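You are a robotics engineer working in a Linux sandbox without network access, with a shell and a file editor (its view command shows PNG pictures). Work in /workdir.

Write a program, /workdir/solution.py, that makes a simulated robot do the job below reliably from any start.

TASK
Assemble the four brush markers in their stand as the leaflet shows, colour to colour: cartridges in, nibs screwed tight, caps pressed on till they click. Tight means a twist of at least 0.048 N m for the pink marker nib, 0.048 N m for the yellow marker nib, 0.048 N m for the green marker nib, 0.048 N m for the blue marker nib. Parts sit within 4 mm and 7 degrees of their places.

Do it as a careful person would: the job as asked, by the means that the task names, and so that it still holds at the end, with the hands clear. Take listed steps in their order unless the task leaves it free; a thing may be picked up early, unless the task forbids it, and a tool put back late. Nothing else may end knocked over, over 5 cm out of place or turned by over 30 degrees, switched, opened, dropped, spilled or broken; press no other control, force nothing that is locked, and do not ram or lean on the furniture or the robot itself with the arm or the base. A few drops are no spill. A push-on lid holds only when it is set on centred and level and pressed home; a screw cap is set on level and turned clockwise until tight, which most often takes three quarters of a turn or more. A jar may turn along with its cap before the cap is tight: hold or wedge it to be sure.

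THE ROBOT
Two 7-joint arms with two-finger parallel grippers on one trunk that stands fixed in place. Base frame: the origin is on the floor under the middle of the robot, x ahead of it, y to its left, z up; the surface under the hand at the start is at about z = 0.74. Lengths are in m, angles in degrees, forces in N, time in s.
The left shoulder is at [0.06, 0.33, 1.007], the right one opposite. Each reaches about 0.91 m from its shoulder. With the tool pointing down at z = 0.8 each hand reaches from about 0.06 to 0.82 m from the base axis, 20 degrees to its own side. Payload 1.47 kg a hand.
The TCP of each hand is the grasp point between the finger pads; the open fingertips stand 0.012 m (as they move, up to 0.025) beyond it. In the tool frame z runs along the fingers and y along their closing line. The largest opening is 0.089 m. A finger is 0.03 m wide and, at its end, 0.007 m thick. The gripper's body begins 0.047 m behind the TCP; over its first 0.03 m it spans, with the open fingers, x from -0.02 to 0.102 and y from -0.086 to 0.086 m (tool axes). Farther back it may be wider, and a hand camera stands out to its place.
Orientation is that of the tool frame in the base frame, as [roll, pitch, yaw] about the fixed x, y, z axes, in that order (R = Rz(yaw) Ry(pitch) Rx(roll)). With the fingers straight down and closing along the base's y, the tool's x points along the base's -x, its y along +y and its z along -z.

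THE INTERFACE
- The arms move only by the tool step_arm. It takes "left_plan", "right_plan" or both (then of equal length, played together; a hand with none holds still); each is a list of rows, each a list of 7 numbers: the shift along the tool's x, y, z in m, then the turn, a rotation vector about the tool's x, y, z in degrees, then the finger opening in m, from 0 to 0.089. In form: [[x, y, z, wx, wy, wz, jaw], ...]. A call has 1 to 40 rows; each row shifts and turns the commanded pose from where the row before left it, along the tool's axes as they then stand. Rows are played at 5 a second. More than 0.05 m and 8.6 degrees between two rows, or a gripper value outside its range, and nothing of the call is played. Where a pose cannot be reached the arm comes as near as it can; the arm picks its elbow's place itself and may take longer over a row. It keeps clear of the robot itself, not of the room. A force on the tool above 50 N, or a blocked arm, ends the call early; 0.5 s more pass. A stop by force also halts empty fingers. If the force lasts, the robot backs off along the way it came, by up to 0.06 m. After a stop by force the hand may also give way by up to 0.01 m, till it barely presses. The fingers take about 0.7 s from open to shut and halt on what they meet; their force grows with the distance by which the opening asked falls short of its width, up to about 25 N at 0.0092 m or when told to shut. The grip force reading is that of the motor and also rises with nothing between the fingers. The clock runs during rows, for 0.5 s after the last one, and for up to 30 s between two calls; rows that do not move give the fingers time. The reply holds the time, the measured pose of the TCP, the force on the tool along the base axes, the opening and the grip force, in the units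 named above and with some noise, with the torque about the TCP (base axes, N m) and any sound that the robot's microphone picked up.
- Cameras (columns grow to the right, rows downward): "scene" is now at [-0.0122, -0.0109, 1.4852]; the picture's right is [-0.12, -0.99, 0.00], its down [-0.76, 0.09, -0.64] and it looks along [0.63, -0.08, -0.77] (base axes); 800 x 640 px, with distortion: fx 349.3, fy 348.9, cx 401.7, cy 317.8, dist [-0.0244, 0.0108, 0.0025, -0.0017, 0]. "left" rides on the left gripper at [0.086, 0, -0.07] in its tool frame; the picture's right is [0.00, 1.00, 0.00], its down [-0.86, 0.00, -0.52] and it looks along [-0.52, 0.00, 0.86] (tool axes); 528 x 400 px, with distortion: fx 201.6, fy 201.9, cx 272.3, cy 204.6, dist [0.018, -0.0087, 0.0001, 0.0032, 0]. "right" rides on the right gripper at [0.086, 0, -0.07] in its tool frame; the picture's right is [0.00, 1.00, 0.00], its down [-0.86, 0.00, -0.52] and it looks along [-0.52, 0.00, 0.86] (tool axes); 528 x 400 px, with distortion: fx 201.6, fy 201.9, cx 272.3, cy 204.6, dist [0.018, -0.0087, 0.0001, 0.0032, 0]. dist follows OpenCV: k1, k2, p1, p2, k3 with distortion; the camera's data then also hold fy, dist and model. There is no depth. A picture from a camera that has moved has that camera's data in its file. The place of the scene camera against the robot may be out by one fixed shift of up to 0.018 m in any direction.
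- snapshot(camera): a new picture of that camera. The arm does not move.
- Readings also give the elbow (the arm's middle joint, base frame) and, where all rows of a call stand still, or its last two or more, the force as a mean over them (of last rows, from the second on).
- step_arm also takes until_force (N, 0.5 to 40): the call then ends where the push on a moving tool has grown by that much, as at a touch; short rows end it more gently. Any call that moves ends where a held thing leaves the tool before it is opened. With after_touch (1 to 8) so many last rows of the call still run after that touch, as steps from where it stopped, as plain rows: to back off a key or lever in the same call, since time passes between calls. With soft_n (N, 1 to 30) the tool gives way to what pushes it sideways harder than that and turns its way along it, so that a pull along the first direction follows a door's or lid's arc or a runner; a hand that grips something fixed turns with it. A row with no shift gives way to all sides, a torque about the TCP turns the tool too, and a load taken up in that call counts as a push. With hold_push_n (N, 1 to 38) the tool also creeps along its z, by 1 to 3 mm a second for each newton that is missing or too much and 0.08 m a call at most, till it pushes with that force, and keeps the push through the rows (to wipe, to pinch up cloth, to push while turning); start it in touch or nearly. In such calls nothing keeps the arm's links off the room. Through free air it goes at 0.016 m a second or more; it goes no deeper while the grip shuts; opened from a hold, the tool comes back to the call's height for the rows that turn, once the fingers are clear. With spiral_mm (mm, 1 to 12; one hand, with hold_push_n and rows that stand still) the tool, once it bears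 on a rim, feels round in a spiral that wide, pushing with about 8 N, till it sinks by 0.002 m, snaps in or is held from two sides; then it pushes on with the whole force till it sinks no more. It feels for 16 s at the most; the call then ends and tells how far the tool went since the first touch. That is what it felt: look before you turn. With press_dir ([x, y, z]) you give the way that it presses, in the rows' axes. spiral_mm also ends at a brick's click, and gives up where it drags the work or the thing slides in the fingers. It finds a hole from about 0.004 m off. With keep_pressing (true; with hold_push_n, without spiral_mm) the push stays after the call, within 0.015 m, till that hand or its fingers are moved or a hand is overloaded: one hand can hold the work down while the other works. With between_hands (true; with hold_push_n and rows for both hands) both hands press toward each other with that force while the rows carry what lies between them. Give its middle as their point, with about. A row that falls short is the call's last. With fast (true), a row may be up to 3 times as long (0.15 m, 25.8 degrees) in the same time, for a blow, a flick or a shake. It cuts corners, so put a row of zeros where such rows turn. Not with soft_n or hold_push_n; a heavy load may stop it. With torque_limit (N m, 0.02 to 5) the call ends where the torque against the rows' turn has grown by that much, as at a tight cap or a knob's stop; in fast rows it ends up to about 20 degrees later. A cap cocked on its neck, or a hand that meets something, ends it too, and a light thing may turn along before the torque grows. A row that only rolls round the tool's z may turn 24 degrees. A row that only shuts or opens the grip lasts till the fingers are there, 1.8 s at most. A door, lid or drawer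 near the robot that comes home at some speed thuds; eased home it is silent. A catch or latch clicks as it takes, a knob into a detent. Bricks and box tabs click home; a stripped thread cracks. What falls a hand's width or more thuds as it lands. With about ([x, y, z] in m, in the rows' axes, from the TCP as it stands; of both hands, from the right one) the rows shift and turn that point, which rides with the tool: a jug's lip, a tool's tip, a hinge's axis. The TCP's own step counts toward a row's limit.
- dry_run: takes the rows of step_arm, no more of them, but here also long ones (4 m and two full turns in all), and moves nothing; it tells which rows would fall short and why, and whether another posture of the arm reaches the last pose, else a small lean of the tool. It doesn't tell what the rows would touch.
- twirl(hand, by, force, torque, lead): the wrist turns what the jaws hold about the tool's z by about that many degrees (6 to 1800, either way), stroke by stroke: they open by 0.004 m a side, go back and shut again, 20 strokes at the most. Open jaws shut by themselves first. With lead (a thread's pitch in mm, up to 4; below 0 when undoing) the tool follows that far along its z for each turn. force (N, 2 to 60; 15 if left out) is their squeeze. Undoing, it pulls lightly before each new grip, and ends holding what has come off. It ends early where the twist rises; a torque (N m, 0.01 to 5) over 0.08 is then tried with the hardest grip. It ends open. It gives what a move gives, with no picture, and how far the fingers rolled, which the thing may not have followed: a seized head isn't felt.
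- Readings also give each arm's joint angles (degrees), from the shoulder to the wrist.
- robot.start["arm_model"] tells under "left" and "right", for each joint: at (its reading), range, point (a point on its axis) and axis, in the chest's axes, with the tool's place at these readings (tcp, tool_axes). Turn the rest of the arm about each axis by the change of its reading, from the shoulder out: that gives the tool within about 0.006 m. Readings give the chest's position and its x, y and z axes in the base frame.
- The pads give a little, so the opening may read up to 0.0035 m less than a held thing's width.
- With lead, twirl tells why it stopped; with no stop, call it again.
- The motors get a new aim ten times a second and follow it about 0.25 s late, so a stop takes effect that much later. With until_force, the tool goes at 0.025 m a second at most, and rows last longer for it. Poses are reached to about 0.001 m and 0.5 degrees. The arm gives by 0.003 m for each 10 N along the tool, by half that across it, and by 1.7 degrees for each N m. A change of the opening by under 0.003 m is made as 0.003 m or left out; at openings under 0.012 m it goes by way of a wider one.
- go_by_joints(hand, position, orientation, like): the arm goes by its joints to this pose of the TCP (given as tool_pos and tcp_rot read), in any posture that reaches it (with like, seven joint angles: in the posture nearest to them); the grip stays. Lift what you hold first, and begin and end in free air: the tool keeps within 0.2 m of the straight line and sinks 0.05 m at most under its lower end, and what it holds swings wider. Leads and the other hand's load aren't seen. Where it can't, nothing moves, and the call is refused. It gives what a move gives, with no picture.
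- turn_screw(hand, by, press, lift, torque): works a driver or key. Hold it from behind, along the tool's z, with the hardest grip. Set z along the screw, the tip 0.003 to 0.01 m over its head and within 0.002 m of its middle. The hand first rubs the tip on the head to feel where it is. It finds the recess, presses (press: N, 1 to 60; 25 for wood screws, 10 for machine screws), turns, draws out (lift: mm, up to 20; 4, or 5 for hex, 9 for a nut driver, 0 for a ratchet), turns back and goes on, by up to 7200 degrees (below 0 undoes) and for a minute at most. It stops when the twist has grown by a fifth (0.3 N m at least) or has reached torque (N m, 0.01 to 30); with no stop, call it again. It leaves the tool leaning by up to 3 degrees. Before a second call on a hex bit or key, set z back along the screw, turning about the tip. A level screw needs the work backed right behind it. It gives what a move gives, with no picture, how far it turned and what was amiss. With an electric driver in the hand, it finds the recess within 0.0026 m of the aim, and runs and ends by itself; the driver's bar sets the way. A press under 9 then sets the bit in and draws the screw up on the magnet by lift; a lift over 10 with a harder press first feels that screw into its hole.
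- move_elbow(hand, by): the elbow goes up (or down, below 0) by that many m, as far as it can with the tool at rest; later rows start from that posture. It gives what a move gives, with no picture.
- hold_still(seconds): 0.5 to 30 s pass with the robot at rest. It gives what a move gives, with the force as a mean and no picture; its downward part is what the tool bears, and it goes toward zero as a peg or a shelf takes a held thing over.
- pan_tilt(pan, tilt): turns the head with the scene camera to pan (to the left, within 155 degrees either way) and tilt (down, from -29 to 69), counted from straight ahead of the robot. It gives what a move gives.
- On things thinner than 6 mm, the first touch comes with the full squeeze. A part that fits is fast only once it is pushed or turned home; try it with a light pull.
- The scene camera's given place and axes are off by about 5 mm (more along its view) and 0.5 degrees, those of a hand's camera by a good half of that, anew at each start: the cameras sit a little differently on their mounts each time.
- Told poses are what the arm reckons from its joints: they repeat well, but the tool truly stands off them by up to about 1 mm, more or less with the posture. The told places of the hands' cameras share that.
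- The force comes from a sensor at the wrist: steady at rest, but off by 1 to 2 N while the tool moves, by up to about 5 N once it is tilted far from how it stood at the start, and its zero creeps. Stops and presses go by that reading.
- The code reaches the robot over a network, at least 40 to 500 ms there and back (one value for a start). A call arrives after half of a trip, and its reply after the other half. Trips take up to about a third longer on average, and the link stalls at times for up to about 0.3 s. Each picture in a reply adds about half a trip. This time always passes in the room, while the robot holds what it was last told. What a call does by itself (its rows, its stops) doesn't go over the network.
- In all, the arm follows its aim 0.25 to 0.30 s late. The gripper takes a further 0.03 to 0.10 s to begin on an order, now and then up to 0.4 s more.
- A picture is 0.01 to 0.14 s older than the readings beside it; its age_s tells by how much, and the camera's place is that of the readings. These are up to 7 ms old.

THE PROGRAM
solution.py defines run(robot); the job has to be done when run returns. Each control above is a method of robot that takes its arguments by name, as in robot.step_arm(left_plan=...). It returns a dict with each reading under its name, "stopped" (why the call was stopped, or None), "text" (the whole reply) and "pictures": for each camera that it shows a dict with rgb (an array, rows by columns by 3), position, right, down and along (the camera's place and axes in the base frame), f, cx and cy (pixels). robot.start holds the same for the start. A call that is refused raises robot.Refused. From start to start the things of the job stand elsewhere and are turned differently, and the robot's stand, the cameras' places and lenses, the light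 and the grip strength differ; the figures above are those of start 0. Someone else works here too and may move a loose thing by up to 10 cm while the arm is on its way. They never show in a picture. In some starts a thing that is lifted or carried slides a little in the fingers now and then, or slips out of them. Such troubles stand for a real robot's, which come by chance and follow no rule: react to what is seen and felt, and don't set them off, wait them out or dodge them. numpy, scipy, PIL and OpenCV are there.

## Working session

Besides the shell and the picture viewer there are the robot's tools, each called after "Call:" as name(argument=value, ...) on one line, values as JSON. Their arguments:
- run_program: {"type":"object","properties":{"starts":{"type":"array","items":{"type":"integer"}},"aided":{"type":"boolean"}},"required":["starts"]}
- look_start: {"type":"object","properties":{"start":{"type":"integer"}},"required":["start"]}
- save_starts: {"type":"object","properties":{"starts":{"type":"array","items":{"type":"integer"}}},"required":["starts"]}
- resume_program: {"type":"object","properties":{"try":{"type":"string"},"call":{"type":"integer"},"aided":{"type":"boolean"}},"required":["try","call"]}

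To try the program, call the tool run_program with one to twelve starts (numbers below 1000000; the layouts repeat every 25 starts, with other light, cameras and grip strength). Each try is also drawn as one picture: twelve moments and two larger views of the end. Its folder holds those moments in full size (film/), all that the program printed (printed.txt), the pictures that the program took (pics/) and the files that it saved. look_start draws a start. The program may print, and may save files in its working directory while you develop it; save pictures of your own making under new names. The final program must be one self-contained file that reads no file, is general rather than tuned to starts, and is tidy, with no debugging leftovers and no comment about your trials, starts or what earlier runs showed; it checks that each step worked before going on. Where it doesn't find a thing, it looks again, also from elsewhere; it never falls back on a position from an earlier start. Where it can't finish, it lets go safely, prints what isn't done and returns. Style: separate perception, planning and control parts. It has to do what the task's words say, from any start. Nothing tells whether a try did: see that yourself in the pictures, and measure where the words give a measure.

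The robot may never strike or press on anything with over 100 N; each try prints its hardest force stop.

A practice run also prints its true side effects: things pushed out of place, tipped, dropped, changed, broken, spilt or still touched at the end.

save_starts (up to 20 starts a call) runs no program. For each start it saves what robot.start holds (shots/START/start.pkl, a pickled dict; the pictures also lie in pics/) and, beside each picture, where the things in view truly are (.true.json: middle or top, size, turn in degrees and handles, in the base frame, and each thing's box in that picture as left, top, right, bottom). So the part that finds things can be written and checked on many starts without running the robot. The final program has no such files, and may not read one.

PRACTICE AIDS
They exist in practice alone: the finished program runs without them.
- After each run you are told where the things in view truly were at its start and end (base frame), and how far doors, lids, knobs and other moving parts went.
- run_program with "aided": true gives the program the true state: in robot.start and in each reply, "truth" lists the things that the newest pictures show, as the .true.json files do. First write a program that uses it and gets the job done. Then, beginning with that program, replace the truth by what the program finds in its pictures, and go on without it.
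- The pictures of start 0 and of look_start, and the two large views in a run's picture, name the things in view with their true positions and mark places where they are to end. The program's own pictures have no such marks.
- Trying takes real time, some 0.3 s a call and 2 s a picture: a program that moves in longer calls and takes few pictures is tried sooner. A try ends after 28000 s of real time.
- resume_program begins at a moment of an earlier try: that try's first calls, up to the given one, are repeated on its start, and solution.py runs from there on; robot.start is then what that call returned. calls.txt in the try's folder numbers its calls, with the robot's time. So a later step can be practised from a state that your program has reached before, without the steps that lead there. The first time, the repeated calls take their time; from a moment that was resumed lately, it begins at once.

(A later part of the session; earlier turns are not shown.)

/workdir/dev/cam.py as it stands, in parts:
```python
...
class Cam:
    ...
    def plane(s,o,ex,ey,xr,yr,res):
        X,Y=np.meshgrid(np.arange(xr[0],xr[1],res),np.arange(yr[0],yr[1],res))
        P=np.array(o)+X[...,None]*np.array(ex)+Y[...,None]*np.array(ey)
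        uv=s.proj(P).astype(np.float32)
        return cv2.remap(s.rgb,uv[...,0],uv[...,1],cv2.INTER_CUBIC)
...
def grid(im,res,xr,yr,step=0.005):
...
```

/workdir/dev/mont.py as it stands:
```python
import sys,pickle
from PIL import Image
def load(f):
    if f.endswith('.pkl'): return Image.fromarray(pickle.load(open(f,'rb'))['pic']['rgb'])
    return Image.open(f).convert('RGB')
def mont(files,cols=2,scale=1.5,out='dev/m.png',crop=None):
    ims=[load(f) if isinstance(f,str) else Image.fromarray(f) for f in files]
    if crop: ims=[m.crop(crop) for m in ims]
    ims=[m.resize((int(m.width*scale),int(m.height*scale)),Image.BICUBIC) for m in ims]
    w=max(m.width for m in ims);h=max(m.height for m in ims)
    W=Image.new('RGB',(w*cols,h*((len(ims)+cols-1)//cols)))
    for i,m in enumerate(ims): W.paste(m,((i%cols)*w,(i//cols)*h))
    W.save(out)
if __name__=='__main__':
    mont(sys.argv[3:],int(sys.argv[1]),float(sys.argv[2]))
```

View /workdir/dev/m.png

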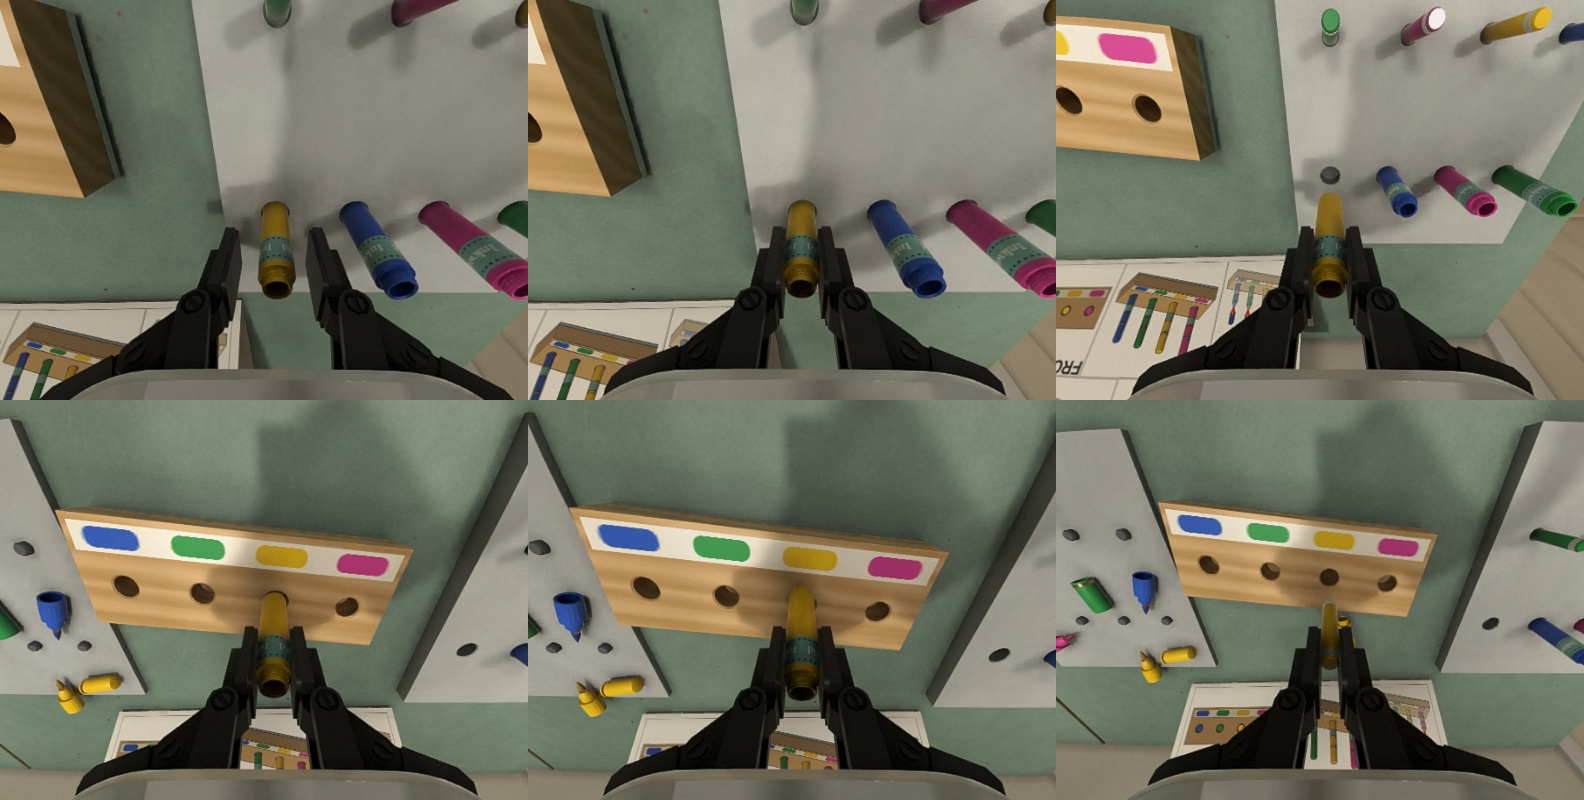

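```bash
cd /workdir; cat > dev/base.py <<'E'
import numpy as np, pickle, time
from scipy.spatial.transform import Rotation as Rot
def rpy(r): return Rot.from_euler('xyz', r, degrees=True).as_matrix()
def Rz(d): return Rot.from_euler('z', d, degrees=True).as_matrix()
def Ry(d): return Rot.from_euler('y', d, degrees=True).as_matrix()
def Rx(d): return Rot.from_euler('x', d, degrees=True).as_matrix()
DOWN = rpy([180,0,180]); Z=np.array([0,0,1.])
np.set_printoptions(precision=2,suppress=True,linewidth=200)
LOG=open('log.txt','w')
def log(*a): print(*a,file=LOG,flush=True)
class B:
    def __init__(s, robot):
        s.r=robot; s.last=robot.start; s.jaw={h:(s.last[h+'_width'] if s.last[h+'_gripper_force']<5 else 0.) for h in ('left','right')}
        s.cmd={h:s.pose(h) for h in ('left','right')}
    def pose(s,h): return np.array(s.last[h+'_tool_pos']), rpy(s.last[h+'_tcp_rot'])
    def sync(s,h): s.cmd[h]=s.pose(h)
    def rows(s,h,p,R,jaw=None,step=0.04,ang=8):
        p0,R0=s.cmd[h]
        if jaw is not None: s.jaw[h]=jaw
        rv=Rot.from_matrix(R0.T@R).as_rotvec(degrees=True)
        n=max(1,int(np.ceil(max(np.linalg.norm(p-p0)/step,np.linalg.norm(rv)/ang))))
        out=[];Rc=R0
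        for i in range(n):
            out.append([*(Rc.T@(p-p0)/n),*(rv/n),min(0.089,s.jaw[h])]); Rc=Rc@Rot.from_rotvec(rv/n,degrees=True).as_matrix()
        return [[float(x) for x in r] for r in out]
    def move(s,h,p=None,R=None,jaw=None,step=0.04,ang=8,still=0,**kw):
        p=s.cmd[h][0] if p is None else np.array(p,float)
        if R is None: R=s.cmd[h][1]
        rows=s.rows(h,p,R,jaw,step,ang); rows+=[[0.]*6+[rows[-1][6]]]*still
        s.last=s.r.step_arm(**{h+'_plan':rows},**kw)
        p0=s.cmd[h][0]; s.cmd[h]=(p,R)
        if s.last['stopped'] or 'hold_push_n' in kw: s.sync(h)
        return s.last
    def err(s,h):
        p,R=s.pose(h); pc,Rc=s.cmd[h]
        return np.r_[(p-pc)*1000,Rot.from_matrix(R@Rc.T).as_rotvec(degrees=True)]
    def fine(s,h,p,R,tip=np.zeros(3),n=4,tol=0.00025):
        p=np.array(p,float); s.move(h,p,R)
        for i in range(n):
            pm,Rm=s.pose(h); e=p+R@tip-pm-Rm@tip
            if np.linalg.norm(e)<tol: break
            s.move(h,s.cmd[h][0]+e,R)
        pm,Rm=s.pose(h); log('fine',i,(p+R@tip-pm-Rm@tip)*1000)
    def snap(s,cam,name):
        r=s.r.snapshot(camera=cam)
        pic=r['pictures'][cam]
        pickle.dump(dict(pic=pic,truth=r.get('truth'),state={k:v for k,v in s.last.items() if k!='pictures'}),open(name+'.pkl','wb'))
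        return r
    def truth(s,cam,*names):
        r=s.r.snapshot(camera=cam)
        T={t['name']:t for t in r['truth']}
        for n in names:
            for k,t in T.items():
                if all(w in k for w in n.split()): log('   truth',k,t['centre'],t['yaw'],t['tilt'],t['foot_top_z'])
        return T
    def show(s,h,tag=''):
        l=s.last
        extra=[x for x in l['text'].split('\n') if not x.startswith(('left_','right_','chest','head','time_s','left joints','right joints','stopped in')) and x]
        log(tag,'t',l['time_s'],l[h+'_tool_pos'],l[h+'_tcp_rot'],'F',l[h+'_ft_force'],'T',l[h+'_ft_torque'],'w',l[h+'_width'],l[h+'_gripper_force'],(l['stopped'] or '')[:120],*extra)
E
cat dev/base.py > solution.py; cat >> solution.py <<'E'
def run(robot):
    b=B(robot); h='left'
    u=np.array([np.cos(np.radians(-96)),np.sin(np.radians(-96)),0]); back=np.array([-u[1],u[0],0])
    hole=np.array([.522,-.08,0])-0.032*u+0.008*back
    b.move('right',[0.4,-0.4,1.05],DOWN)
    b.move(h,[0.608,0.165,0.90],DOWN,0.04); log(b.err(h))
    for d in [(0,0,0),(0,0,0),(.3,0,0),(.3,0,0),(.3,0,0),(.3,0,0),(-.3,0,0),(-.3,0,0),(-.3,0,0),(-.3,0,0),(0,.5,0),(0,.5,0),(0,-.5,0),(0,-.5,0),(0,0,-5),(0,0,-5),(0,0,5),(0,0,5),(5,0,0),(-5,0,0),(0,5,0),(0,-5,0)]:
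        b.move(h,b.cmd[h][0]+np.array(d)/1000); log(d,b.err(h),b.last['left_joint angles'])
    b.fine(h,[0.608,0.165,0.80],DOWN); b.show(h)
    b.move(h,jaw=0); b.show(h,'shut'); b.snap(h,'a1')
    b.move(h,[0.608,0.165,0.87],DOWN,step=0.01); b.snap(h,'a2')
    b.move(h,hole+0.86*Z,DOWN); b.fine(h,hole+0.838*Z,DOWN,np.array([0,0,.056])); b.show(h); b.snap(h,'a3')
    r=b.move(h,b.cmd[h][0]-0.035*Z,step=0.002,until_force=3); b.show(h,'in')
    if b.pose(h)[0][2]>0.825:
        b.move(h,hold_push_n=10,spiral_mm=4,still=2); b.show(h,'spiral')
    b.snap(h,'a4'); b.truth(h,'yellow barrel','stand')
    r=b.move(h,b.cmd[h][0]-0.03*Z,step=0.002,until_force=15); b.show(h,'in'); b.truth(h,'yellow barrel')
    if b.pose(h)[0][2]>0.82: return
    b.move(h,jaw=0.04); b.truth(h,'yellow barrel'); b.move(h,jaw=0,still=3); b.show(h,'regrip')
    p=b.cmd[h][0]
    for a in [5,10,20,40,20,0,-20]:
        b.move(h,p,DOWN@Rz(a),ang=3,still=3); b.show(h,'turn %d'%a); b.truth(h,'yellow barrel')
    b.last=robot.step_arm(left_plan=[[0,0,0,0,0,3,0]]*15,torque_limit=0.03); b.sync(h); b.show(h,'tl')
    b.move(h,jaw=0.04); b.move(h,p+0.08*Z,DOWN); b.truth(h,'yellow barrel')
    b.move(h,[0.493,0.285,0.90],DOWN,0.03); b.fine(h,[0.493,0.285,0.812],DOWN); b.move(h,jaw=0); b.show(h,'cart')
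    b.move(h,[0.493,0.285,0.92],DOWN,step=0.01); b.snap(h,'a7')
    b.move(h,hole+0.92*Z,DOWN); b.fine(h,hole+0.908*Z,DOWN,np.array([0,0,.068]));b.show(h); b.snap(h,'a8')
    r=b.move(h,b.cmd[h][0]-0.06*Z,step=0.003,until_force=2); b.show(h,'in');  b.snap(h,'a9'); b.truth(h,'yellow')
    b.move(h,jaw=0.04); b.show(h);b.move(h,b.cmd[h][0]+0.02*Z,DOWN); b.snap(h,'a10'); b.truth(h,'yellow')
    b.move(h,[0.40,0.12,1.05],DOWN,0.089)
    R=DOWN@Rx(-59)@Rz(-90)
    b.move('right',[0.42,-0.25,1.02],DOWN)
    b.move(h,[0.42,0.0,1.02],DOWN@Rz(90)); b.move(h,[0.42,-0.08,1.0],DOWN@Rz(90)@Ry(-59)); b.show(h)
    b.snap(h,'g1'); b.move('right',jaw=0.02); b.snap(h,'g2')
    b.move('right',R=DOWN@Rz(90)); b.show('right');b.snap(h,'g3'); b.move('right',jaw=0.035); b.snap(h,'g4'); b.move('right',jaw=0.089); b.snap(h,'g5')
E
```

```text
(no output)
```

Call:
run_program(starts=[0], aided=true)

```text
start 0: the program ran to its end; ended at 110 s after 96 calls; force stops 0; side effects: none; picture: runs/005_start0/film.png
truly, at the start (base frame, m): marker stand middle [0.522, -0.08, 0.759], turned -96.0 degrees; pink marker barrel middle [0.608, 0.285, 0.785], turned -90.0 degrees; pink ink cartridge middle [0.493, 0.225, 0.775], turned -90.0 degrees; yellow marker barrel middle [0.608, 0.165, 0.785], turned -90.0 degrees; yellow ink cartridge middle [0.493, 0.285, 0.775], turned -90.0 degrees; green marker barrel middle [0.608, 0.345, 0.785], turned -90.0 degrees; green ink cartridge middle [0.493, 0.165, 0.775], turned -90.0 degrees; blue marker barrel middle [0.608, 0.225, 0.785], turned -90.0 degrees; blue ink cartridge middle [0.493, 0.345, 0.775], turned -90.0 degrees; pink marker nib middle [0.64, -0.439, 0.759], turned 115.0 degrees; pink marker cap middle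 [0.54, -0.454, 0.759], turned 120.0 degrees; yellow marker nib middle [0.688, -0.333, 0.759], turned 179.0 degrees; yellow marker cap middle [0.667, -0.275, 0.759], turned -84.0 degrees; green marker nib middle [0.468, -0.378, 0.759], turned -82.0 degrees; green marker cap middle [0.565, -0.346, 0.759], turned -170.0 degrees; blue marker nib middle [0.566, -0.28, 0.759], turned -29.0 degrees
truly, at the end (base frame, m): marker stand middle [0.522, -0.08, 0.759], turned -96.0 degrees; pink ink cartridge middle [0.493, 0.225, 0.775], turned -90.0 degrees; yellow marker barrel middle [0.534, -0.049, 0.793], turned -115.0 degrees; yellow ink cartridge middle [0.534, -0.049, 0.819], turned -82.0 degrees; green ink cartridge middle [0.493, 0.165, 0.775], turned -90.0 degrees; blue marker barrel middle [0.608, 0.225, 0.785], turned -90.0 degrees; pink marker nib middle [0.64, -0.439, 0.759], turned 115.0 degrees; pink marker cap middle [0.54, -0.454, 0.759], turned 120.0 degrees; yellow marker nib middle [0.688, -0.333, 0.759], turned 179.0 degrees; yellow marker cap middle [0.667, -0.275, 0.759], turned -84.0 degrees; green marker nib middle [0.468, -0.378, 0.759], turned -82.0 degrees; green marker cap middle [0.565, -0.346, 0.759], turned -170.0 degrees; blue marker nib middle [0.566, -0.28, 0.759], turned -29.0 degrees; blue marker cap middle [0.477, -0.437, 0.759], turned -2.0 degrees; nib board middle [0.553, -0.365, 0.748], turned -90.0 degrees; barrel board middle [0.553, 0.255, 0.75], turned -90.0 degrees
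```

```bash
cd /workdir; D=$(ls -d runs/* | tail -1); cat $D/log.txt | cut -c1-400;  python3 dev/mont.py 3 1.0 $D/{a3,a8,a10,g1,g2,g3}.pkl
```

```text
[-0.5  0.1 -0.8  0.1  0.1  0.1]
(0, 0, 0) [-0.5 -0.1 -0.4  0.1  0.   0.1] [15.3, 22.9, 1.7, 98.1, -0.9, 59.0, -162.5]
(0, 0, 0) [-0.5 -0.1 -0.4  0.1  0.   0.1] [15.3, 22.9, 1.7, 98.1, -0.9, 59.0, -162.5]
(0.3, 0, 0) [ 0.  -0.1 -0.3  0.1  0.   0.1] [15.3, 23.1, 1.7, 97.8, -0.9, 59.2, -162.5]
(0.3, 0, 0) [-0.7 -0.2 -0.2  0.1  0.   0.1] [15.3, 23.0, 1.7, 97.9, -0.9, 59.1, -162.5]
(0.3, 0, 0) [ 0.  -0.2 -0.1  0.1  0.   0.1] [15.3, 23.2, 1.8, 97.6, -0.9, 59.2, -162.5]
(0.3, 0, 0) [-0.3 -0.2  0.   0.1  0.   0.1] [15.3, 23.2, 1.8, 97.7, -0.9, 59.2, -162.5]
(-0.3, 0, 0) [ 0.  -0.2  0.   0.1  0.   0.1] [15.3, 23.2, 1.8, 97.7, -0.9, 59.2, -162.5]
(-0.3, 0, 0) [ 0.3 -0.2  0.   0.1  0.   0.1] [15.3, 23.2, 1.8, 97.7, -0.9, 59.2, -162.5]
(-0.3, 0, 0) [-0.4 -0.4  0.   0.1  0.   0.1] [15.3, 23.0, 1.8, 97.9, -0.9, 59.1, -162.5]
(-0.3, 0, 0) [-0.1 -0.4 -0.1  0.1  0.   0.1] [15.3, 23.0, 1.8, 97.9, -0.9, 59.1, -162.5]
(0, 0.5, 0) [-0.1 -0.9 -0.1  0.1  0.   0.1] [15.3, 23.0, 1.8, 97.9, -0.9, 59.1, -162.5]
(0, 0.5, 0) [ 0.2 -0.1 -0.2  0.1  0.   0.1] [15.2, 23.0, 1.7, 98.0, -0.9, 59.1, -162.6]
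(0, -0.5, 0) [ 0.3  0.3 -0.2  0.1  0.   0.1] [15.2, 23.0, 1.8, 98.0, -0.9, 59.1, -162.6]
(0, -0.5, 0) [ 0.  -0.4 -0.2  0.1  0.   0.1] [15.3, 23.0, 1.8, 97.9, -0.9, 59.1, -162.5]
(0, 0, -5) [-0.1 -0.2 -0.5  0.1  0.   0.1] [15.3, 23.3, 1.8, 98.3, -1.0, 58.4, -162.5]
(0, 0, -5) [-0.2 -0.2  0.   0.1  0.   0.1] [15.2, 23.6, 1.9, 98.7, -1.0, 57.7, -162.4]
(0, 0, 5) [-0.4 -0.2  0.3  0.1  0.   0.1] [15.2, 23.2, 1.9, 98.4, -1.0, 58.4, -162.4]
(0, 0, 5) [-0.7 -0.3 -0.2  0.1  0.   0.1] [15.1, 22.9, 2.0, 98.1, -1.0, 59.0, -162.4]
(5, 0, 0) [-0.6  0.  -0.2  0.1  0.   0.1] [15.0, 23.8, 2.0, 96.7, -1.0, 59.6, -162.6]
(-5, 0, 0) [ 0.1 -0.6  0.1  0.1  0.   0.1] [15.1, 23.0, 2.1, 97.9, -1.1, 59.1, -162.4]
(0, 5, 0) [-0.5 -0.5 -0.1  0.1  0.   0.1] [14.7, 22.7, 2.0, 98.4, -1.0, 59.0, -162.9]
(0, -5, 0) [-0.3 -0.1  0.2  0.1  0.   0.1] [15.0, 23.0, 2.1, 98.0, -1.1, 59.1, -162.4]
fine 0 [ 0.2  0.  -0.1]
 t 23.1 [0.6078, 0.165, 0.8001] [179.9, 0.0, -179.8] F [-0.1, 0.1, 0.2] T [-0.01, -0.01, 0.01] w 0.0403 0.0 
shut t 24.3 [0.6073, 0.1651, 0.8001] [179.8, -0.1, -179.9] F [-0.1, 0.8, 0.0] T [0.04, 0.02, 0.0] w 0.0195 25.3 
fine 2 [-0.2  -0.02 -0.1 ]
 t 31.0 [0.5336, -0.0488, 0.8381] [-179.8, -0.1, -179.9] F [0.2, 0.1, 0.0] T [-0.02, 0.03, 0.0] w 0.0195 24.8 
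in t 35.3 [0.5334, -0.0482, 0.8078] [-179.8, -0.1, -179.9] F [0.1, 0.1, 0.4] T [-0.01, 0.0, 0.01] w 0.0195 25.2 stopped in row 18 (left hand): the force on the tool changed by as much as was asked; the commanded pose now lies on the
   truth yellow marker barrel [0.534, -0.049, 0.794] -90.0 0 [0.752, 0.835]
   truth marker stand [0.522, -0.08, 0.759] -96.0 0 [0.74, 0.778]
in t 37.5 [0.5335, -0.0483, 0.8078] [-179.8, -0.1, -179.9] F [-0.4, 0.7, 0.9] T [0.0, 0.02, 0.0] w 0.0195 25.0 stopped in row 6 (left hand): the force on the tool changed by as much as was asked; the commanded pose now lies on the 
   truth yellow marker barrel [0.534, -0.049, 0.794] -90.0 0 [0.752, 0.835]
   truth yellow marker barrel [0.534, -0.049, 0.793] -90.0 0 [0.752, 0.835]
regrip t 40.7 [0.5335, -0.0482, 0.8077] [-179.8, -0.1, -179.9] F [0.1, 0.2, 0.2] T [0.0, 0.01, 0.01] w 0.0195 25.1 
turn 5 t 42.3 [0.5335, -0.0483, 0.8078] [179.6, -0.1, 175.0] F [0.2, 0.1, 0.1] T [-0.02, 0.02, 0.01] w 0.0195 25.4 
   truth yellow marker barrel [0.534, -0.049, 0.794] -95.0 0 [0.752, 0.835]
turn 10 t 44.1 [0.5336, -0.0481, 0.8078] [179.6, 0.0, 169.9] F [0.0, 0.2, 0.0] T [-0.02, 0.0, 0.0] w 0.0195 24.8 
   truth yellow marker barrel [0.534, -0.049, 0.794] -100.0 1 [0.752, 0.835]
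turn 20 t 46.4 [0.5336, -0.0482, 0.8078] [179.6, 0.0, 160.0] F [-0.1, 0.1, 0.3] T [0.01, 0.03, 0.01] w 0.0195 24.7 
   truth yellow marker barrel [0.534, -0.049, 0.794] -110.0 0 [0.752, 0.835]
turn 40 t 49.1 [0.5335, -0.0482, 0.8078] [179.8, -0.1, 139.8] F [0.0, 0.3, 0.0] T [-0.02, 0.02, 0.0] w 0.0195 24.7 
   truth yellow marker barrel [0.534, -0.049, 0.794] -130.0 0 [0.752, 0.835]
turn 20 t 51.9 [0.5332, -0.0483, 0.8078] [179.8, -0.2, 159.9] F [0.2, 0.4, 0.2] T [-0.03, 0.01, 0.01] w 0.0195 24.9 
   truth yellow marker barrel [0.533, -0.049, 0.794] -110.0 0 [0.752, 0.835]
turn 0 t 54.7 [0.5331, -0.0483, 0.8078] [179.8, 0.0, 179.8] F [0.1, 0.0, 0.1] T [-0.01, 0.01, 0.01] w 0.0195 24.2 
   truth yellow marker barrel [0.533, -0.049, 0.794] -90.0 0 [0.752, 0.835]
turn -20 t 57.5 [0.5332, -0.0485, 0.8077] [179.7, 0.0, -160.1] F [0.0, 0.2, 0.0] T [-0.03, 0.0, 0.01] w 0.0195 25.1 
   truth yellow marker barrel [0.533, -0.049, 0.794] -70.0 0 [0.752, 0.835]
tl t 62.1 [0.5333, -0.0482, 0.8078] [179.6, 0.1, 155.0] F [0.1, 0.3, 0.4] T [-0.01, 0.03, 0.01] w 0.0195 24.8 
   truth yellow marker barrel [0.534, -0.049, 0.793] -115.0 0 [0.752, 0.835]
fine 3 [ 0.5 -0.1 -0.4]
cart t 74.0 [0.4924, 0.2848, 0.8124] [-179.8, -0.2, 179.8] F [0.1, 1.5, 0.0] T [0.04, 0.03, 0.0] w 0.0112 24.5 
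fine 3 [ 0.04 -0.87 -0.  ]
 t 84.6 [0.5335, -0.0479, 0.908] [-179.8, -0.2, -180.0] F [0.1, 0.3, 0.0] T [-0.03, 0.02, 0.0] w 0.0109 25.2 
in t 89.1 [0.5336, -0.0484, 0.8594] [-179.8, -0.2, -180.0] F [0.1, 0.4, 0.5] T [-0.03, 0.01, 0.01] w 0.0109 24.6 stopped in row 19 (left hand): the force on the tool changed by as much as was asked; the commanded pose now lies on the
   truth yellow marker barrel [0.534, -0.049, 0.794] -115.0 0 [0.752, 0.835]
   truth yellow ink cartridge [0.533, -0.049, 0.822] -90.0 0 [0.791, 0.853]
   truth yellow marker nib [0.688, -0.333, 0.759] 179.0 90 [0.749, 0.769]
   truth yellow marker cap [0.667, -0.275, 0.759] -84.0 90 [0.749, 0.769]
 t 90.4 [0.5326, -0.0485, 0.8594] [-179.8, -0.2, -180.0] F [0.0, 0.1, 0.0] T [0.0, 0.0, 0.0] w 0.0395 0.0 
   truth yellow marker barrel [0.534, -0.049, 0.793] -115.0 0 [0.752, 0.835]
   truth yellow ink cartridge [0.534, -0.049, 0.819] -82.0 0 [0.788, 0.85]
   truth yellow marker nib [0.688, -0.333, 0.759] 179.0 90 [0.749, 0.769]
   truth yellow marker cap [0.667, -0.275, 0.759] -84.0 90 [0.749, 0.769]
 t 101.8 [0.4165, -0.0128, 1.0167] [179.9, 10.9, 91.8] F [-0.2, 0.2, 0.1] T [-0.01, -0.03, 0.01] w 0.0884 0.0  left hand out of reach, approached as far as the arm can: row 2 (row 2: joint 1, 7 at its end (1 is at the shoulder); short by 0.005 m and 4.0 degrees)
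 t 107.3 [0.4195, -0.2504, 1.0196] [-179.8, 0.1, 90.1] F [0.1, -0.1, -0.1] T [0.02, 0.04, 0.01] w 0.0195 0.1 
```

View /workdir/dev/m.png

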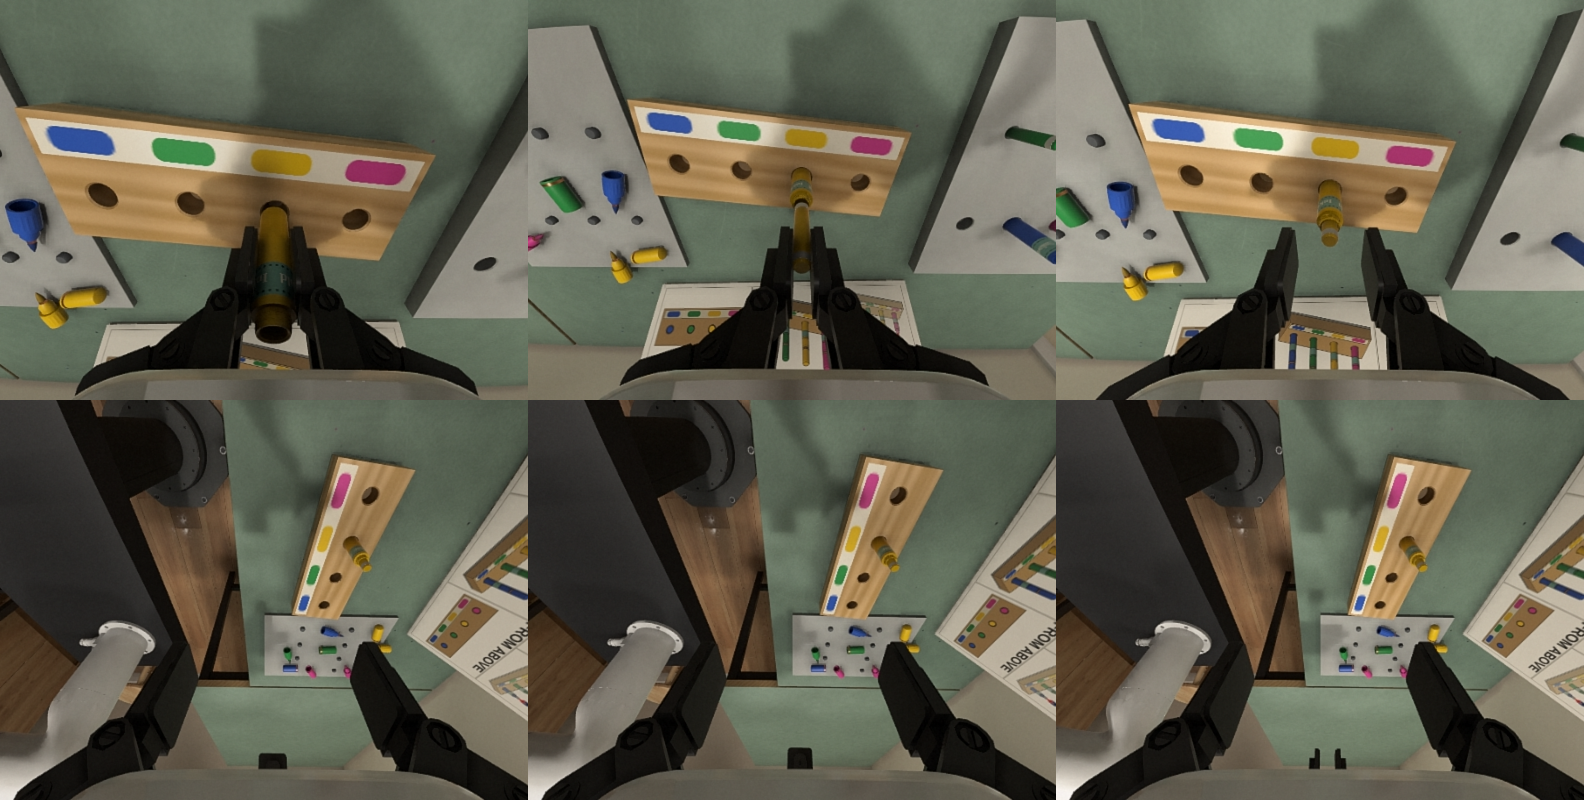

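```bash
cd /workdir
cat > dev/kin.py <<'E'
def frame(z,x):
    z=np.array(z,float); z/=np.linalg.norm(z); x=np.array(x,float); x=x-z*(x@z); x/=np.linalg.norm(x)
    return np.c_[x,np.cross(z,x),z]
def hd(az): return np.array([np.cos(np.radians(az)),np.sin(np.radians(az)),0])
def lean(az,tilt):
    t=np.radians(tilt); return frame(hd(az)*np.sin(t)-Z*np.cos(t),hd(az)*np.cos(t)+Z*np.sin(t))
def axrot(a,t):
    K=np.array([[0,-a[2],a[1]],[a[2],0,-a[0]],[-a[1],a[0],0]]); return np.eye(3)+np.sin(t)*K+(1-np.cos(t))*K@K
class Kin:
    def __init__(s,start,h):
        m=start['arm_model'][h]; C=np.array(start['chest axes']).T; o=np.array(start['chest position'])
        s.at=np.radians(m['at']); s.lim=np.radians(m['range']); s.pt=np.array(m['point'])@C.T+o
        s.ax=np.array(m['axis'])@C.T; s.ax/=np.linalg.norm(s.ax,axis=1)[:,None]
        s.tcp=C@np.array(m['tcp'])+o; A=C@np.array(m['tool_axes']).T; s.R=frame(A[:,2],A[:,0])
    def fk(s,q):
        R=np.eye(3); t=np.zeros(3); P=np.zeros((7,3)); A=np.zeros((7,3))
        for i in range(7):
            P[i]=R@s.pt[i]+t; A[i]=R@s.ax[i]; T=axrot(A[i],q[i]-s.at[i]); R=T@R; t=T@(t-P[i])+P[i]
        return R@s.tcp+t,R@s.R,P,A
    def ik(s,p,R,q0,it=60):
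        q=np.array(q0,float)
        for k in range(it):
            pc,Rc,P,A=s.fk(q); e=np.r_[p-pc,0.2*Rot.from_matrix(R@Rc.T).as_rotvec()]
            if np.linalg.norm(e)<2e-4: return q
            J=np.r_[np.cross(A,pc-P).T,0.2*A.T]
            dq=J.T@np.linalg.solve(J@J.T+1e-4*np.eye(6),e); dq*=min(1,0.4/np.abs(dq).max())
            q=np.clip(q+dq,s.lim[:,0]+0.03,s.lim[:,1]-0.03)
        return None
    def solve(s,p,R,q7=0):
        d=p-s.pt[0]; az=np.arctan2(d[1],d[0])*s.ax[0][2]
        return s.ik(p,R,np.r_[az,np.radians([10,0,80,0,40,q7])])
def goj(b,robot,h,p,R,q7=0):
    k=Kin(robot.start if 'arm_model' in robot.start else START,h); q=k.solve(np.array(p,float),R,q7); log('goj',None if q is None else np.degrees(q))
    b.last=robot.go_by_joints(hand=h,position=[float(x) for x in p],orientation=Rot.from_matrix(R).as_euler('xyz',degrees=True).tolist(),like=np.degrees(q).tolist())
    b.cmd[h]=(np.array(p,float),R); log('   got',b.last[h+'_joint angles'],b.err(h))
E
cat > dev/t.py <<'E'
import sys,os,glob; os.chdir('/tmp'); exec(open('/workdir/dev/base.py').read()); exec(open('/workdir/dev/kin.py').read()); os.chdir('/workdir')
st=pickle.load(open('shots/0/start.pkl','rb'))
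for h in ('left','right'):
    k=Kin(st,h)
    for f in sorted(glob.glob('runs/003*/*.pkl'))[::2]:
        s=pickle.load(open(f,'rb'))['state']; p,R,P,A=k.fk(np.radians(s[h+'_joint angles']))
        print(h,(p-s[h+'_tool_pos'])*1000,Rot.from_matrix(R.T@rpy(s[h+'_tcp_rot'])).as_rotvec(degrees=True))
    for t in (0,30,60,78):
        q=k.solve(np.array([.534,-.049,.85]),lean(0,t)); print(h,t,np.degrees(q),k.fk(q)[2][4])
for s in (0,5,8):
    st=pickle.load(open(f'shots/{s}/start.pkl','rb')); print(st['arm_model']['left']['point'][0],st['arm_model']['right']['point'][0])
E
python3 dev/t.py; grep -n '' runs/005_start0/calls.txt | sed -n '78,88p'
```

```text
left [-0.1   0.26  0.5 ] [-0.01  0.03  0.05]
left [0.23 0.67 0.01] [-0.01 -0.04  0.07]
left [-0.34  0.73 -0.12] [ 0.02 -0.04  0.06]
left [0.4  0.82 0.69] [-0.08  0.05  0.08]
left [ 0.29  0.93 -0.15] [-0.03 -0.04  0.08]
left [ 0.    0.33 -0.05] [-0.03 -0.04  0.08]
left 0 [40.13 33.02 -1.81 91.01  1.18 55.98 37.93] [ 0.47 -0.    1.1 ]
left 30 [ 48.66  23.67  -7.4  113.81 -41.63  25.73  77.7 ] [0.4  0.03 1.06]
left 60 [  54.19   24.97   -6.12  118.43 -102.83   40.    138.62] [0.35 0.   1.02]
left 78 [  54.41   30.52    0.11  121.09 -116.78   63.12  154.26] [ 0.31 -0.02  0.97]
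right [0.12 0.95 0.41] [-0.02  0.05  0.13]
right [0.12 1.05 0.31] [-0.02  0.05  0.13]
right [ 0.39 -0.03  0.46] [-0.1   0.07 -0.01]
right [0.44 0.38 0.41] [-0.    0.12  0.02]
right [-0.13 -0.32 -0.34] [-0.01 -0.1  -0.09]
right [0.55 0.5  0.14] [ 0.03  0.05 -0.01]
right 0 [ 32.2   22.82  -1.75 107.03   0.89  50.14  30.04] [ 0.47 -0.09  1.1 ]
right 30 [ 34.1   14.29  -2.82 127.71 -51.48  18.63  78.15] [ 0.4  -0.12  1.06]
right 60 [  29.79   15.47    9.89  132.48 -118.68   40.65  145.54] [ 0.35 -0.09  1.03]
right 78 [  25.1    22.85   21.16  137.15 -130.48   69.21  158.05] [ 0.31 -0.08  0.97]
[0.06, 0.33, 0.0] [0.06, -0.33, 0.0]
[0.06, 0.33, 0.0] [0.06, -0.33, 0.0]
[0.06, 0.33, 0.0] [0.06, -0.33, 0.0]
78:78 89.2 s snapshot
79:79 89.3 s snapshot
80:80 90.4 s step_arm
81:81 91.2 s step_arm
82:82 91.3 s snapshot
83:83 91.5 s snapshot
84:84 93.7 s step_arm
85:85 95.9 s step_arm
86:86 99.9 s step_arm
87:87 101.8 s step_arm
88:88 101.8 s snapshot
```

```bash
cd /workdir; python3 - <<'E'
import pickle
st=pickle.load(open('/workdir/shots/0/start.pkl','rb'))
open('/workdir/dev/st0.py','w').write('START='+repr({k:st[k] for k in ('arm_model','chest axes','chest position')})+'\n')
E
cat dev/base.py dev/kin.py dev/st0.py > solution.py; cat >> solution.py <<'E'
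def run(robot):
    log(list(robot.start.keys()))
    b=B(robot); h='left'
    hole=np.array([.5335,-.049,0])
    b.move(h,hole+0.89*Z,DOWN,0.0,still=3)
    b.move(h,hole+0.86*Z,step=0.002,until_force=2); b.show(h,'touch cart')
    b.move(h,hole+0.85*Z,step=0.002,until_force=15); b.show(h,'push cart'); b.truth(h,'yellow cart')
    b.move(h,hole+0.95*Z); b.move(h,[0.45,0.15,1.05],jaw=0.089)
    h='right'
    goj(b,robot,h,[0.44,-0.12,0.90],lean(60,90))
    goj(b,robot,'left',[0.42,-0.10,1.06],lean(-45,31))
    for j in (0.089,0.035,0.02):
        b.move(h,jaw=j,still=2); b.snap('left','g%d'%(j*1000))
    b.move(h,R=lean(60,90)@Rz(-90)); b.show(h); b.snap('left','gs20')
    b.move(h,jaw=0.089,still=2); b.snap('left','gs89'); b.snap('scene','gsc')
    b.move('left',[0.42,0.2,1.06]); 
    b.move(h,[0.44,-0.2,1.0])
    th=np.radians(82); a=hd(178)
    R=frame(-np.cos(th)*a-np.sin(th)*Z,a); c=np.array([.688,-.333,.759])
    base=c-0.0295*a
    tcp=base+0.023*a+0.0185*Z
    goj(b,robot,h,tcp+0.12*Z,R@Rz(6),q7=-170)
    b.move(h,tcp+0.03*Z,R,0.035); b.show(h); b.snap(h,'n0')
    b.move(h,tcp,step=0.004,until_force=3); b.show(h,'down'); b.snap(h,'n1')
    b.move(h,jaw=0); b.show(h,'shut'); b.snap(h,'n2'); T=b.truth(h,'yellow nib')
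    p,Rm=b.pose(h); at=Rm.T@a; bt=Rm.T@(np.array(T['yellow marker nib']['centre'])-0.0295*a-p); log('in hand',at,bt*1000)
    b.move(h,tcp+0.17*Z); b.snap(h,'n3')
    R2=lean(10,82)
    goj(b,robot,h,hole+0.99*Z,R2,q7=100); b.show(h)
    bt[1]=0
    b.move(h,hole+0.87*Z-R2@bt); b.snap(h,'n4')
    b.fine(h,hole+0.855*Z-R2@bt,R2,bt); b.show(h); b.snap(h,'n5'); b.truth(h,'yellow')
    b.move(h,b.cmd[h][0]-0.035*Z,step=0.002,until_force=2); b.show(h,'set'); b.snap(h,'n6'); b.truth(h,'yellow nib','yellow barrel')
    b.move(h,jaw=0.035); b.truth(h,'yellow nib','yellow barrel')
    b.move(h,b.cmd[h][0]-0.05*R2[:,2]); b.snap(h,'n7'); b.truth(h,'yellow nib','yellow barrel')
    b.move(h,b.cmd[h][0]+0.12*Z); b.snap('scene','n8')
E
```

```text
(no output)
```

Call:
resume_program(try="runs/005_start0", call=81, aided=true)

```text
start 0: the program crashed; ended at 133 s after 32 calls; force stops 0; side effects: mr nib yellow is still touched; picture: runs/006_start0/film.png
truly, at the start (base frame, m): marker stand middle [0.522, -0.08, 0.759], turned -96.0 degrees; pink marker barrel middle [0.608, 0.285, 0.785], turned -90.0 degrees; pink ink cartridge middle [0.493, 0.225, 0.775], turned -90.0 degrees; yellow marker barrel middle [0.608, 0.165, 0.785], turned -90.0 degrees; yellow ink cartridge middle [0.493, 0.285, 0.775], turned -90.0 degrees; green marker barrel middle [0.608, 0.345, 0.785], turned -90.0 degrees; green ink cartridge middle [0.493, 0.165, 0.775], turned -90.0 degrees; blue marker barrel middle [0.608, 0.225, 0.785], turned -90.0 degrees; blue ink cartridge middle [0.493, 0.345, 0.775], turned -90.0 degrees; pink marker nib middle [0.64, -0.439, 0.759], turned 115.0 degrees; pink marker cap middle [0.54, -0.454, 0.759], turned 120.0 degrees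; yellow marker nib middle [0.688, -0.333, 0.759], turned 179.0 degrees; yellow marker cap middle [0.667, -0.275, 0.759], turned -84.0 degrees; green marker nib middle [0.468, -0.378, 0.759], turned -82.0 degrees; green marker cap middle [0.565, -0.346, 0.759], turned -170.0 degrees; blue marker nib middle [0.566, -0.28, 0.759], turned -29.0 degrees
truly, at the end (base frame, m): marker stand middle [0.522, -0.08, 0.759], turned -96.0 degrees; pink marker barrel middle [0.608, 0.285, 0.785], turned -90.0 degrees; pink ink cartridge middle [0.493, 0.225, 0.775], turned -90.0 degrees; yellow marker barrel middle [0.533, -0.048, 0.793], turned -115.0 degrees; yellow ink cartridge middle [0.533, -0.049, 0.819], turned -82.0 degrees; green marker barrel middle [0.608, 0.345, 0.785], turned -90.0 degrees; green ink cartridge middle [0.493, 0.165, 0.775], turned -90.0 degrees; blue marker barrel middle [0.608, 0.225, 0.785], turned -90.0 degrees; blue ink cartridge middle [0.493, 0.345, 0.775], turned -90.0 degrees; pink marker nib middle [0.638, -0.44, 0.759], turned -155.0 degrees; pink marker cap middle [0.538, -0.455, 0.759], turned -150.0 degrees; yellow marker nib middle [0.686, -0.333, 0.929], turned 87.0 degrees; yellow marker cap middle [0.665, -0.276, 0.759], turned -170.0 degrees; green marker nib middle [0.466, -0.378, 0.759], turned -167.0 degrees; green marker cap middle [0.566, -0.348, 0.759], turned -84.0 degrees; blue marker nib middle [0.565, -0.282, 0.759], turned -112.0 degrees
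Traceback (most recent call last):
  File "solution.py", line 124, in run
    goj(b,robot,h,hole+0.99*Z,R2,q7=100); b.show(h)
    ~~~^^^^^^^^^^^^^^^^^^^^^^^^^^^^^^^^^
  File "solution.py", line 93, in goj
    b.last=robot.go_by_joints(hand=h,position=[float(x) for x in p],orientation=Rot.from_matrix(R).as_euler('xyz',degrees=True).tolist(),like=np.degrees(q).tolist())
           ~~~~~~~~~~~~~~~~~~^^^^^^^^^^^^^^^^^^^^^^^^^^^^^^^^^^^^^^^^^^^^^^^^^^^^^^^^^^^^^^^^^^^^^^^^^^^^^^^^^^^^^^^^^^^^^^^^^^^^^^^^^^^^^^^^^^^^^^^^^^^^^^^^^^^^^^^^
Refused: it found no way there; nothing moved
```

```bash
cd /workdir; D=$(ls -d runs/* | tail -1); cat $D/log.txt | cut -c1-330;  python3 dev/mont.py 3 1.0 $D/{g35,gs20,n1,n4,n6,n7}.pkl
```

```text
['stopped', 'text', 'time_s', 'left_tool_pos', 'left_tcp_rot', 'left_ft_force', 'left_ft_torque', 'left_width', 'left_gripper_force', 'left_joint angles', 'left_elbow', 'right_tool_pos', 'right_tcp_rot', 'right_ft_force', 'right_ft_torque', 'right_width', 'right_gripper_force', 'right_joint angles', 'right_elbow', "left joints a
touch cart t 95.5 [0.5341, -0.0494, 0.8735] [179.8, 0.4, 179.9] F [-0.1, 0.3, 0.7] T [-0.02, 0.0, 0.0] w 0.0 20.2 stopped in row 11 (left hand): the force on the tool changed by as much as was asked; the commanded pose now lies on the
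push cart t 97.7 [0.5352, -0.0501, 0.8736] [179.8, 0.4, 180.0] F [-0.1, 0.2, 0.7] T [-0.01, 0.0, 0.0] w 0.0 20.5 stopped in row 8 (left hand): the force on the tool changed by as much as was asked; the commanded pose now lies on the 
   truth yellow ink cartridge [0.534, -0.049, 0.819] -82.0 1 [0.788, 0.85]
goj [  91.29  -97.84 -120.38  163.87  -32.76  -17.43  -88.45]
   got [91.0, -98.2, -120.6, 163.7, -33.2, -16.9, -88.3] [ 0.   -0.4   0.1   0.17 -0.11  0.2 ]
goj [ 51.16  -5.3   -0.34 119.68  -5.29  34.87   9.31]
   got [47.5, -5.3, 3.3, 119.7, -4.8, 34.8, 9.0] [-0.5  -0.4   0.1  -0.01 -0.13 -0.05]
 t 116.1 [0.4401, -0.1205, 0.9] [90.0, 0.0, 149.8] F [0.1, 0.4, 0.3] T [-0.1, 0.11, -0.04] w 0.0195 0.0 
goj [  -0.4    29.47    0.2    90.67   -0.43   51.85 -171.98]
   got [-1.1, 29.6, 1.2, 90.4, -1.2, 52.1, -171.5] [ 0.4   0.43  0.3  -0.13  0.07  0.14]
 t 127.3 [0.6942, -0.3333, 0.8072] [180.0, 7.9, 178.2] F [0.1, 0.1, 0.0] T [0.0, 0.01, 0.01] w 0.0356 0.0 
down t 129.7 [0.6941, -0.3332, 0.7777] [179.9, 7.9, 178.1] F [0.1, -0.2, 0.1] T [0.03, 0.01, 0.02] w 0.0356 0.0 
shut t 131.1 [0.6948, -0.3331, 0.7779] [179.9, 7.9, 178.1] F [0.3, -0.1, 0.3] T [0.01, 0.01, 0.02] w 0.0195 25.0 
   truth yellow marker nib [0.687, -0.334, 0.759] 87.0 90 [0.749, 0.769]
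in hand [ 0.99  0.   -0.14] [-18.93  -1.25  21.71]
goj [  30.09   -2.14    9.8   141.49 -138.61   48.16  154.55]Traceback (most recent call last):
  File "/workdir/dev/mont.py", line 15, in <module>
    mont(sys.argv[3:],int(sys.argv[1]),float(sys.argv[2]))
    ~~~~^^^^^^^^^^^^^^^^^^^^^^^^^^^^^^^^^^^^^^^^^^^^^^^^^^
  File "/workdir/dev/mont.py", line 7, in mont
    ims=[load(f) if isinstance(f,str) else Image.fromarray(f) for f in files]
         ~~~~^^^
  File "/workdir/dev/mont.py", line 4, in load
    if f.endswith('.pkl'): return Image.fromarray(pickle.load(open(f,'rb'))['pic']['rgb'])
                                                              ~~~~^^^^^^^^
FileNotFoundError: [Errno 2] No such file or directory: 'runs/006_start0/n4.pkl'
```

View /workdir/dev/m.png

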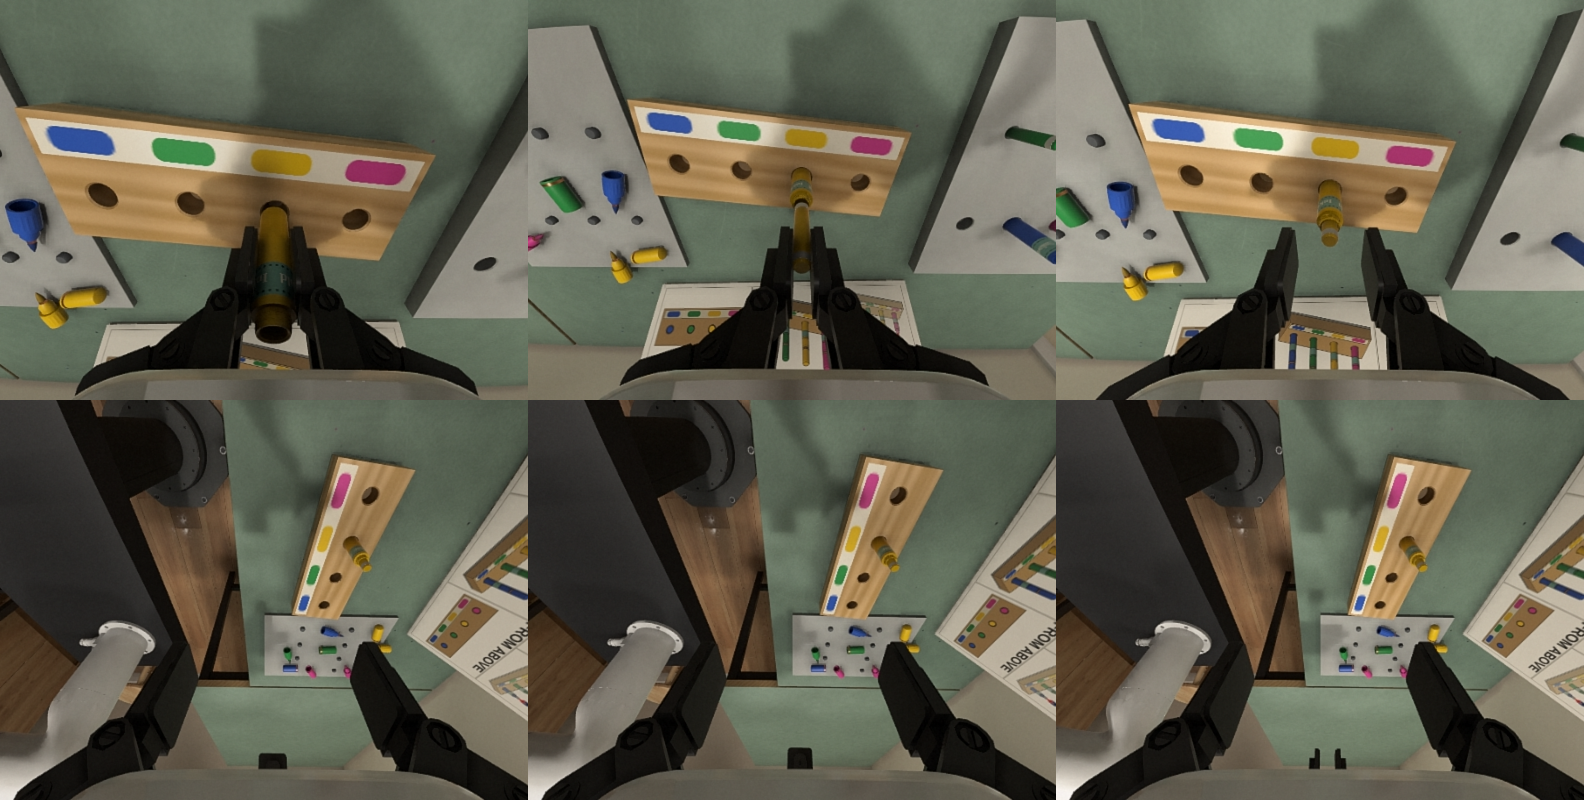

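```bash
cd /workdir; cat > dev/t.py <<'E'
import sys; sys.path.insert(0,'dev')
from cam import *; from mont import mont
from scipy.spatial.transform import Rotation as Rot
D='runs/006_start0/'
def v(n,ax,off=0,xr=(-.13,.04),yr=(-.07,.07)):
    d=pickle.load(open(D+n+'.pkl','rb')); s=d['state']; p=np.array(s['right_tool_pos']); R=Rot.from_euler('xyz',s['right_tcp_rot'],degrees=True).as_matrix()
    c=Cam(d['pic']); print(n,R.T@(c.o-p))
    im=c.plane(p+off*np.array([0,0,1]),R[:,2],R[:,ax],xr,yr,0.00025); im=(255*(im/255.)**0.55).astype(np.uint8)
    return grid(im,0.00025,xr,yr,0.01)
mont([v('g89',1,.012),v('g35',1,.012),v('gs20',0,.015,yr=(-.04,.11)),v('gs20',0,.0,xr=(-.2,.04),yr=(-.06,.11))[:, :]],2,1)
E
python3 dev/t.py
```

```text
g89 [ 0.26438916  0.00957012 -0.00200082]
g35 [ 0.26438905  0.0095763  -0.00198587]
gs20 [-0.00871456  0.2644     -0.00244876]
gs20 [-0.00871456  0.2644     -0.00244876]
```

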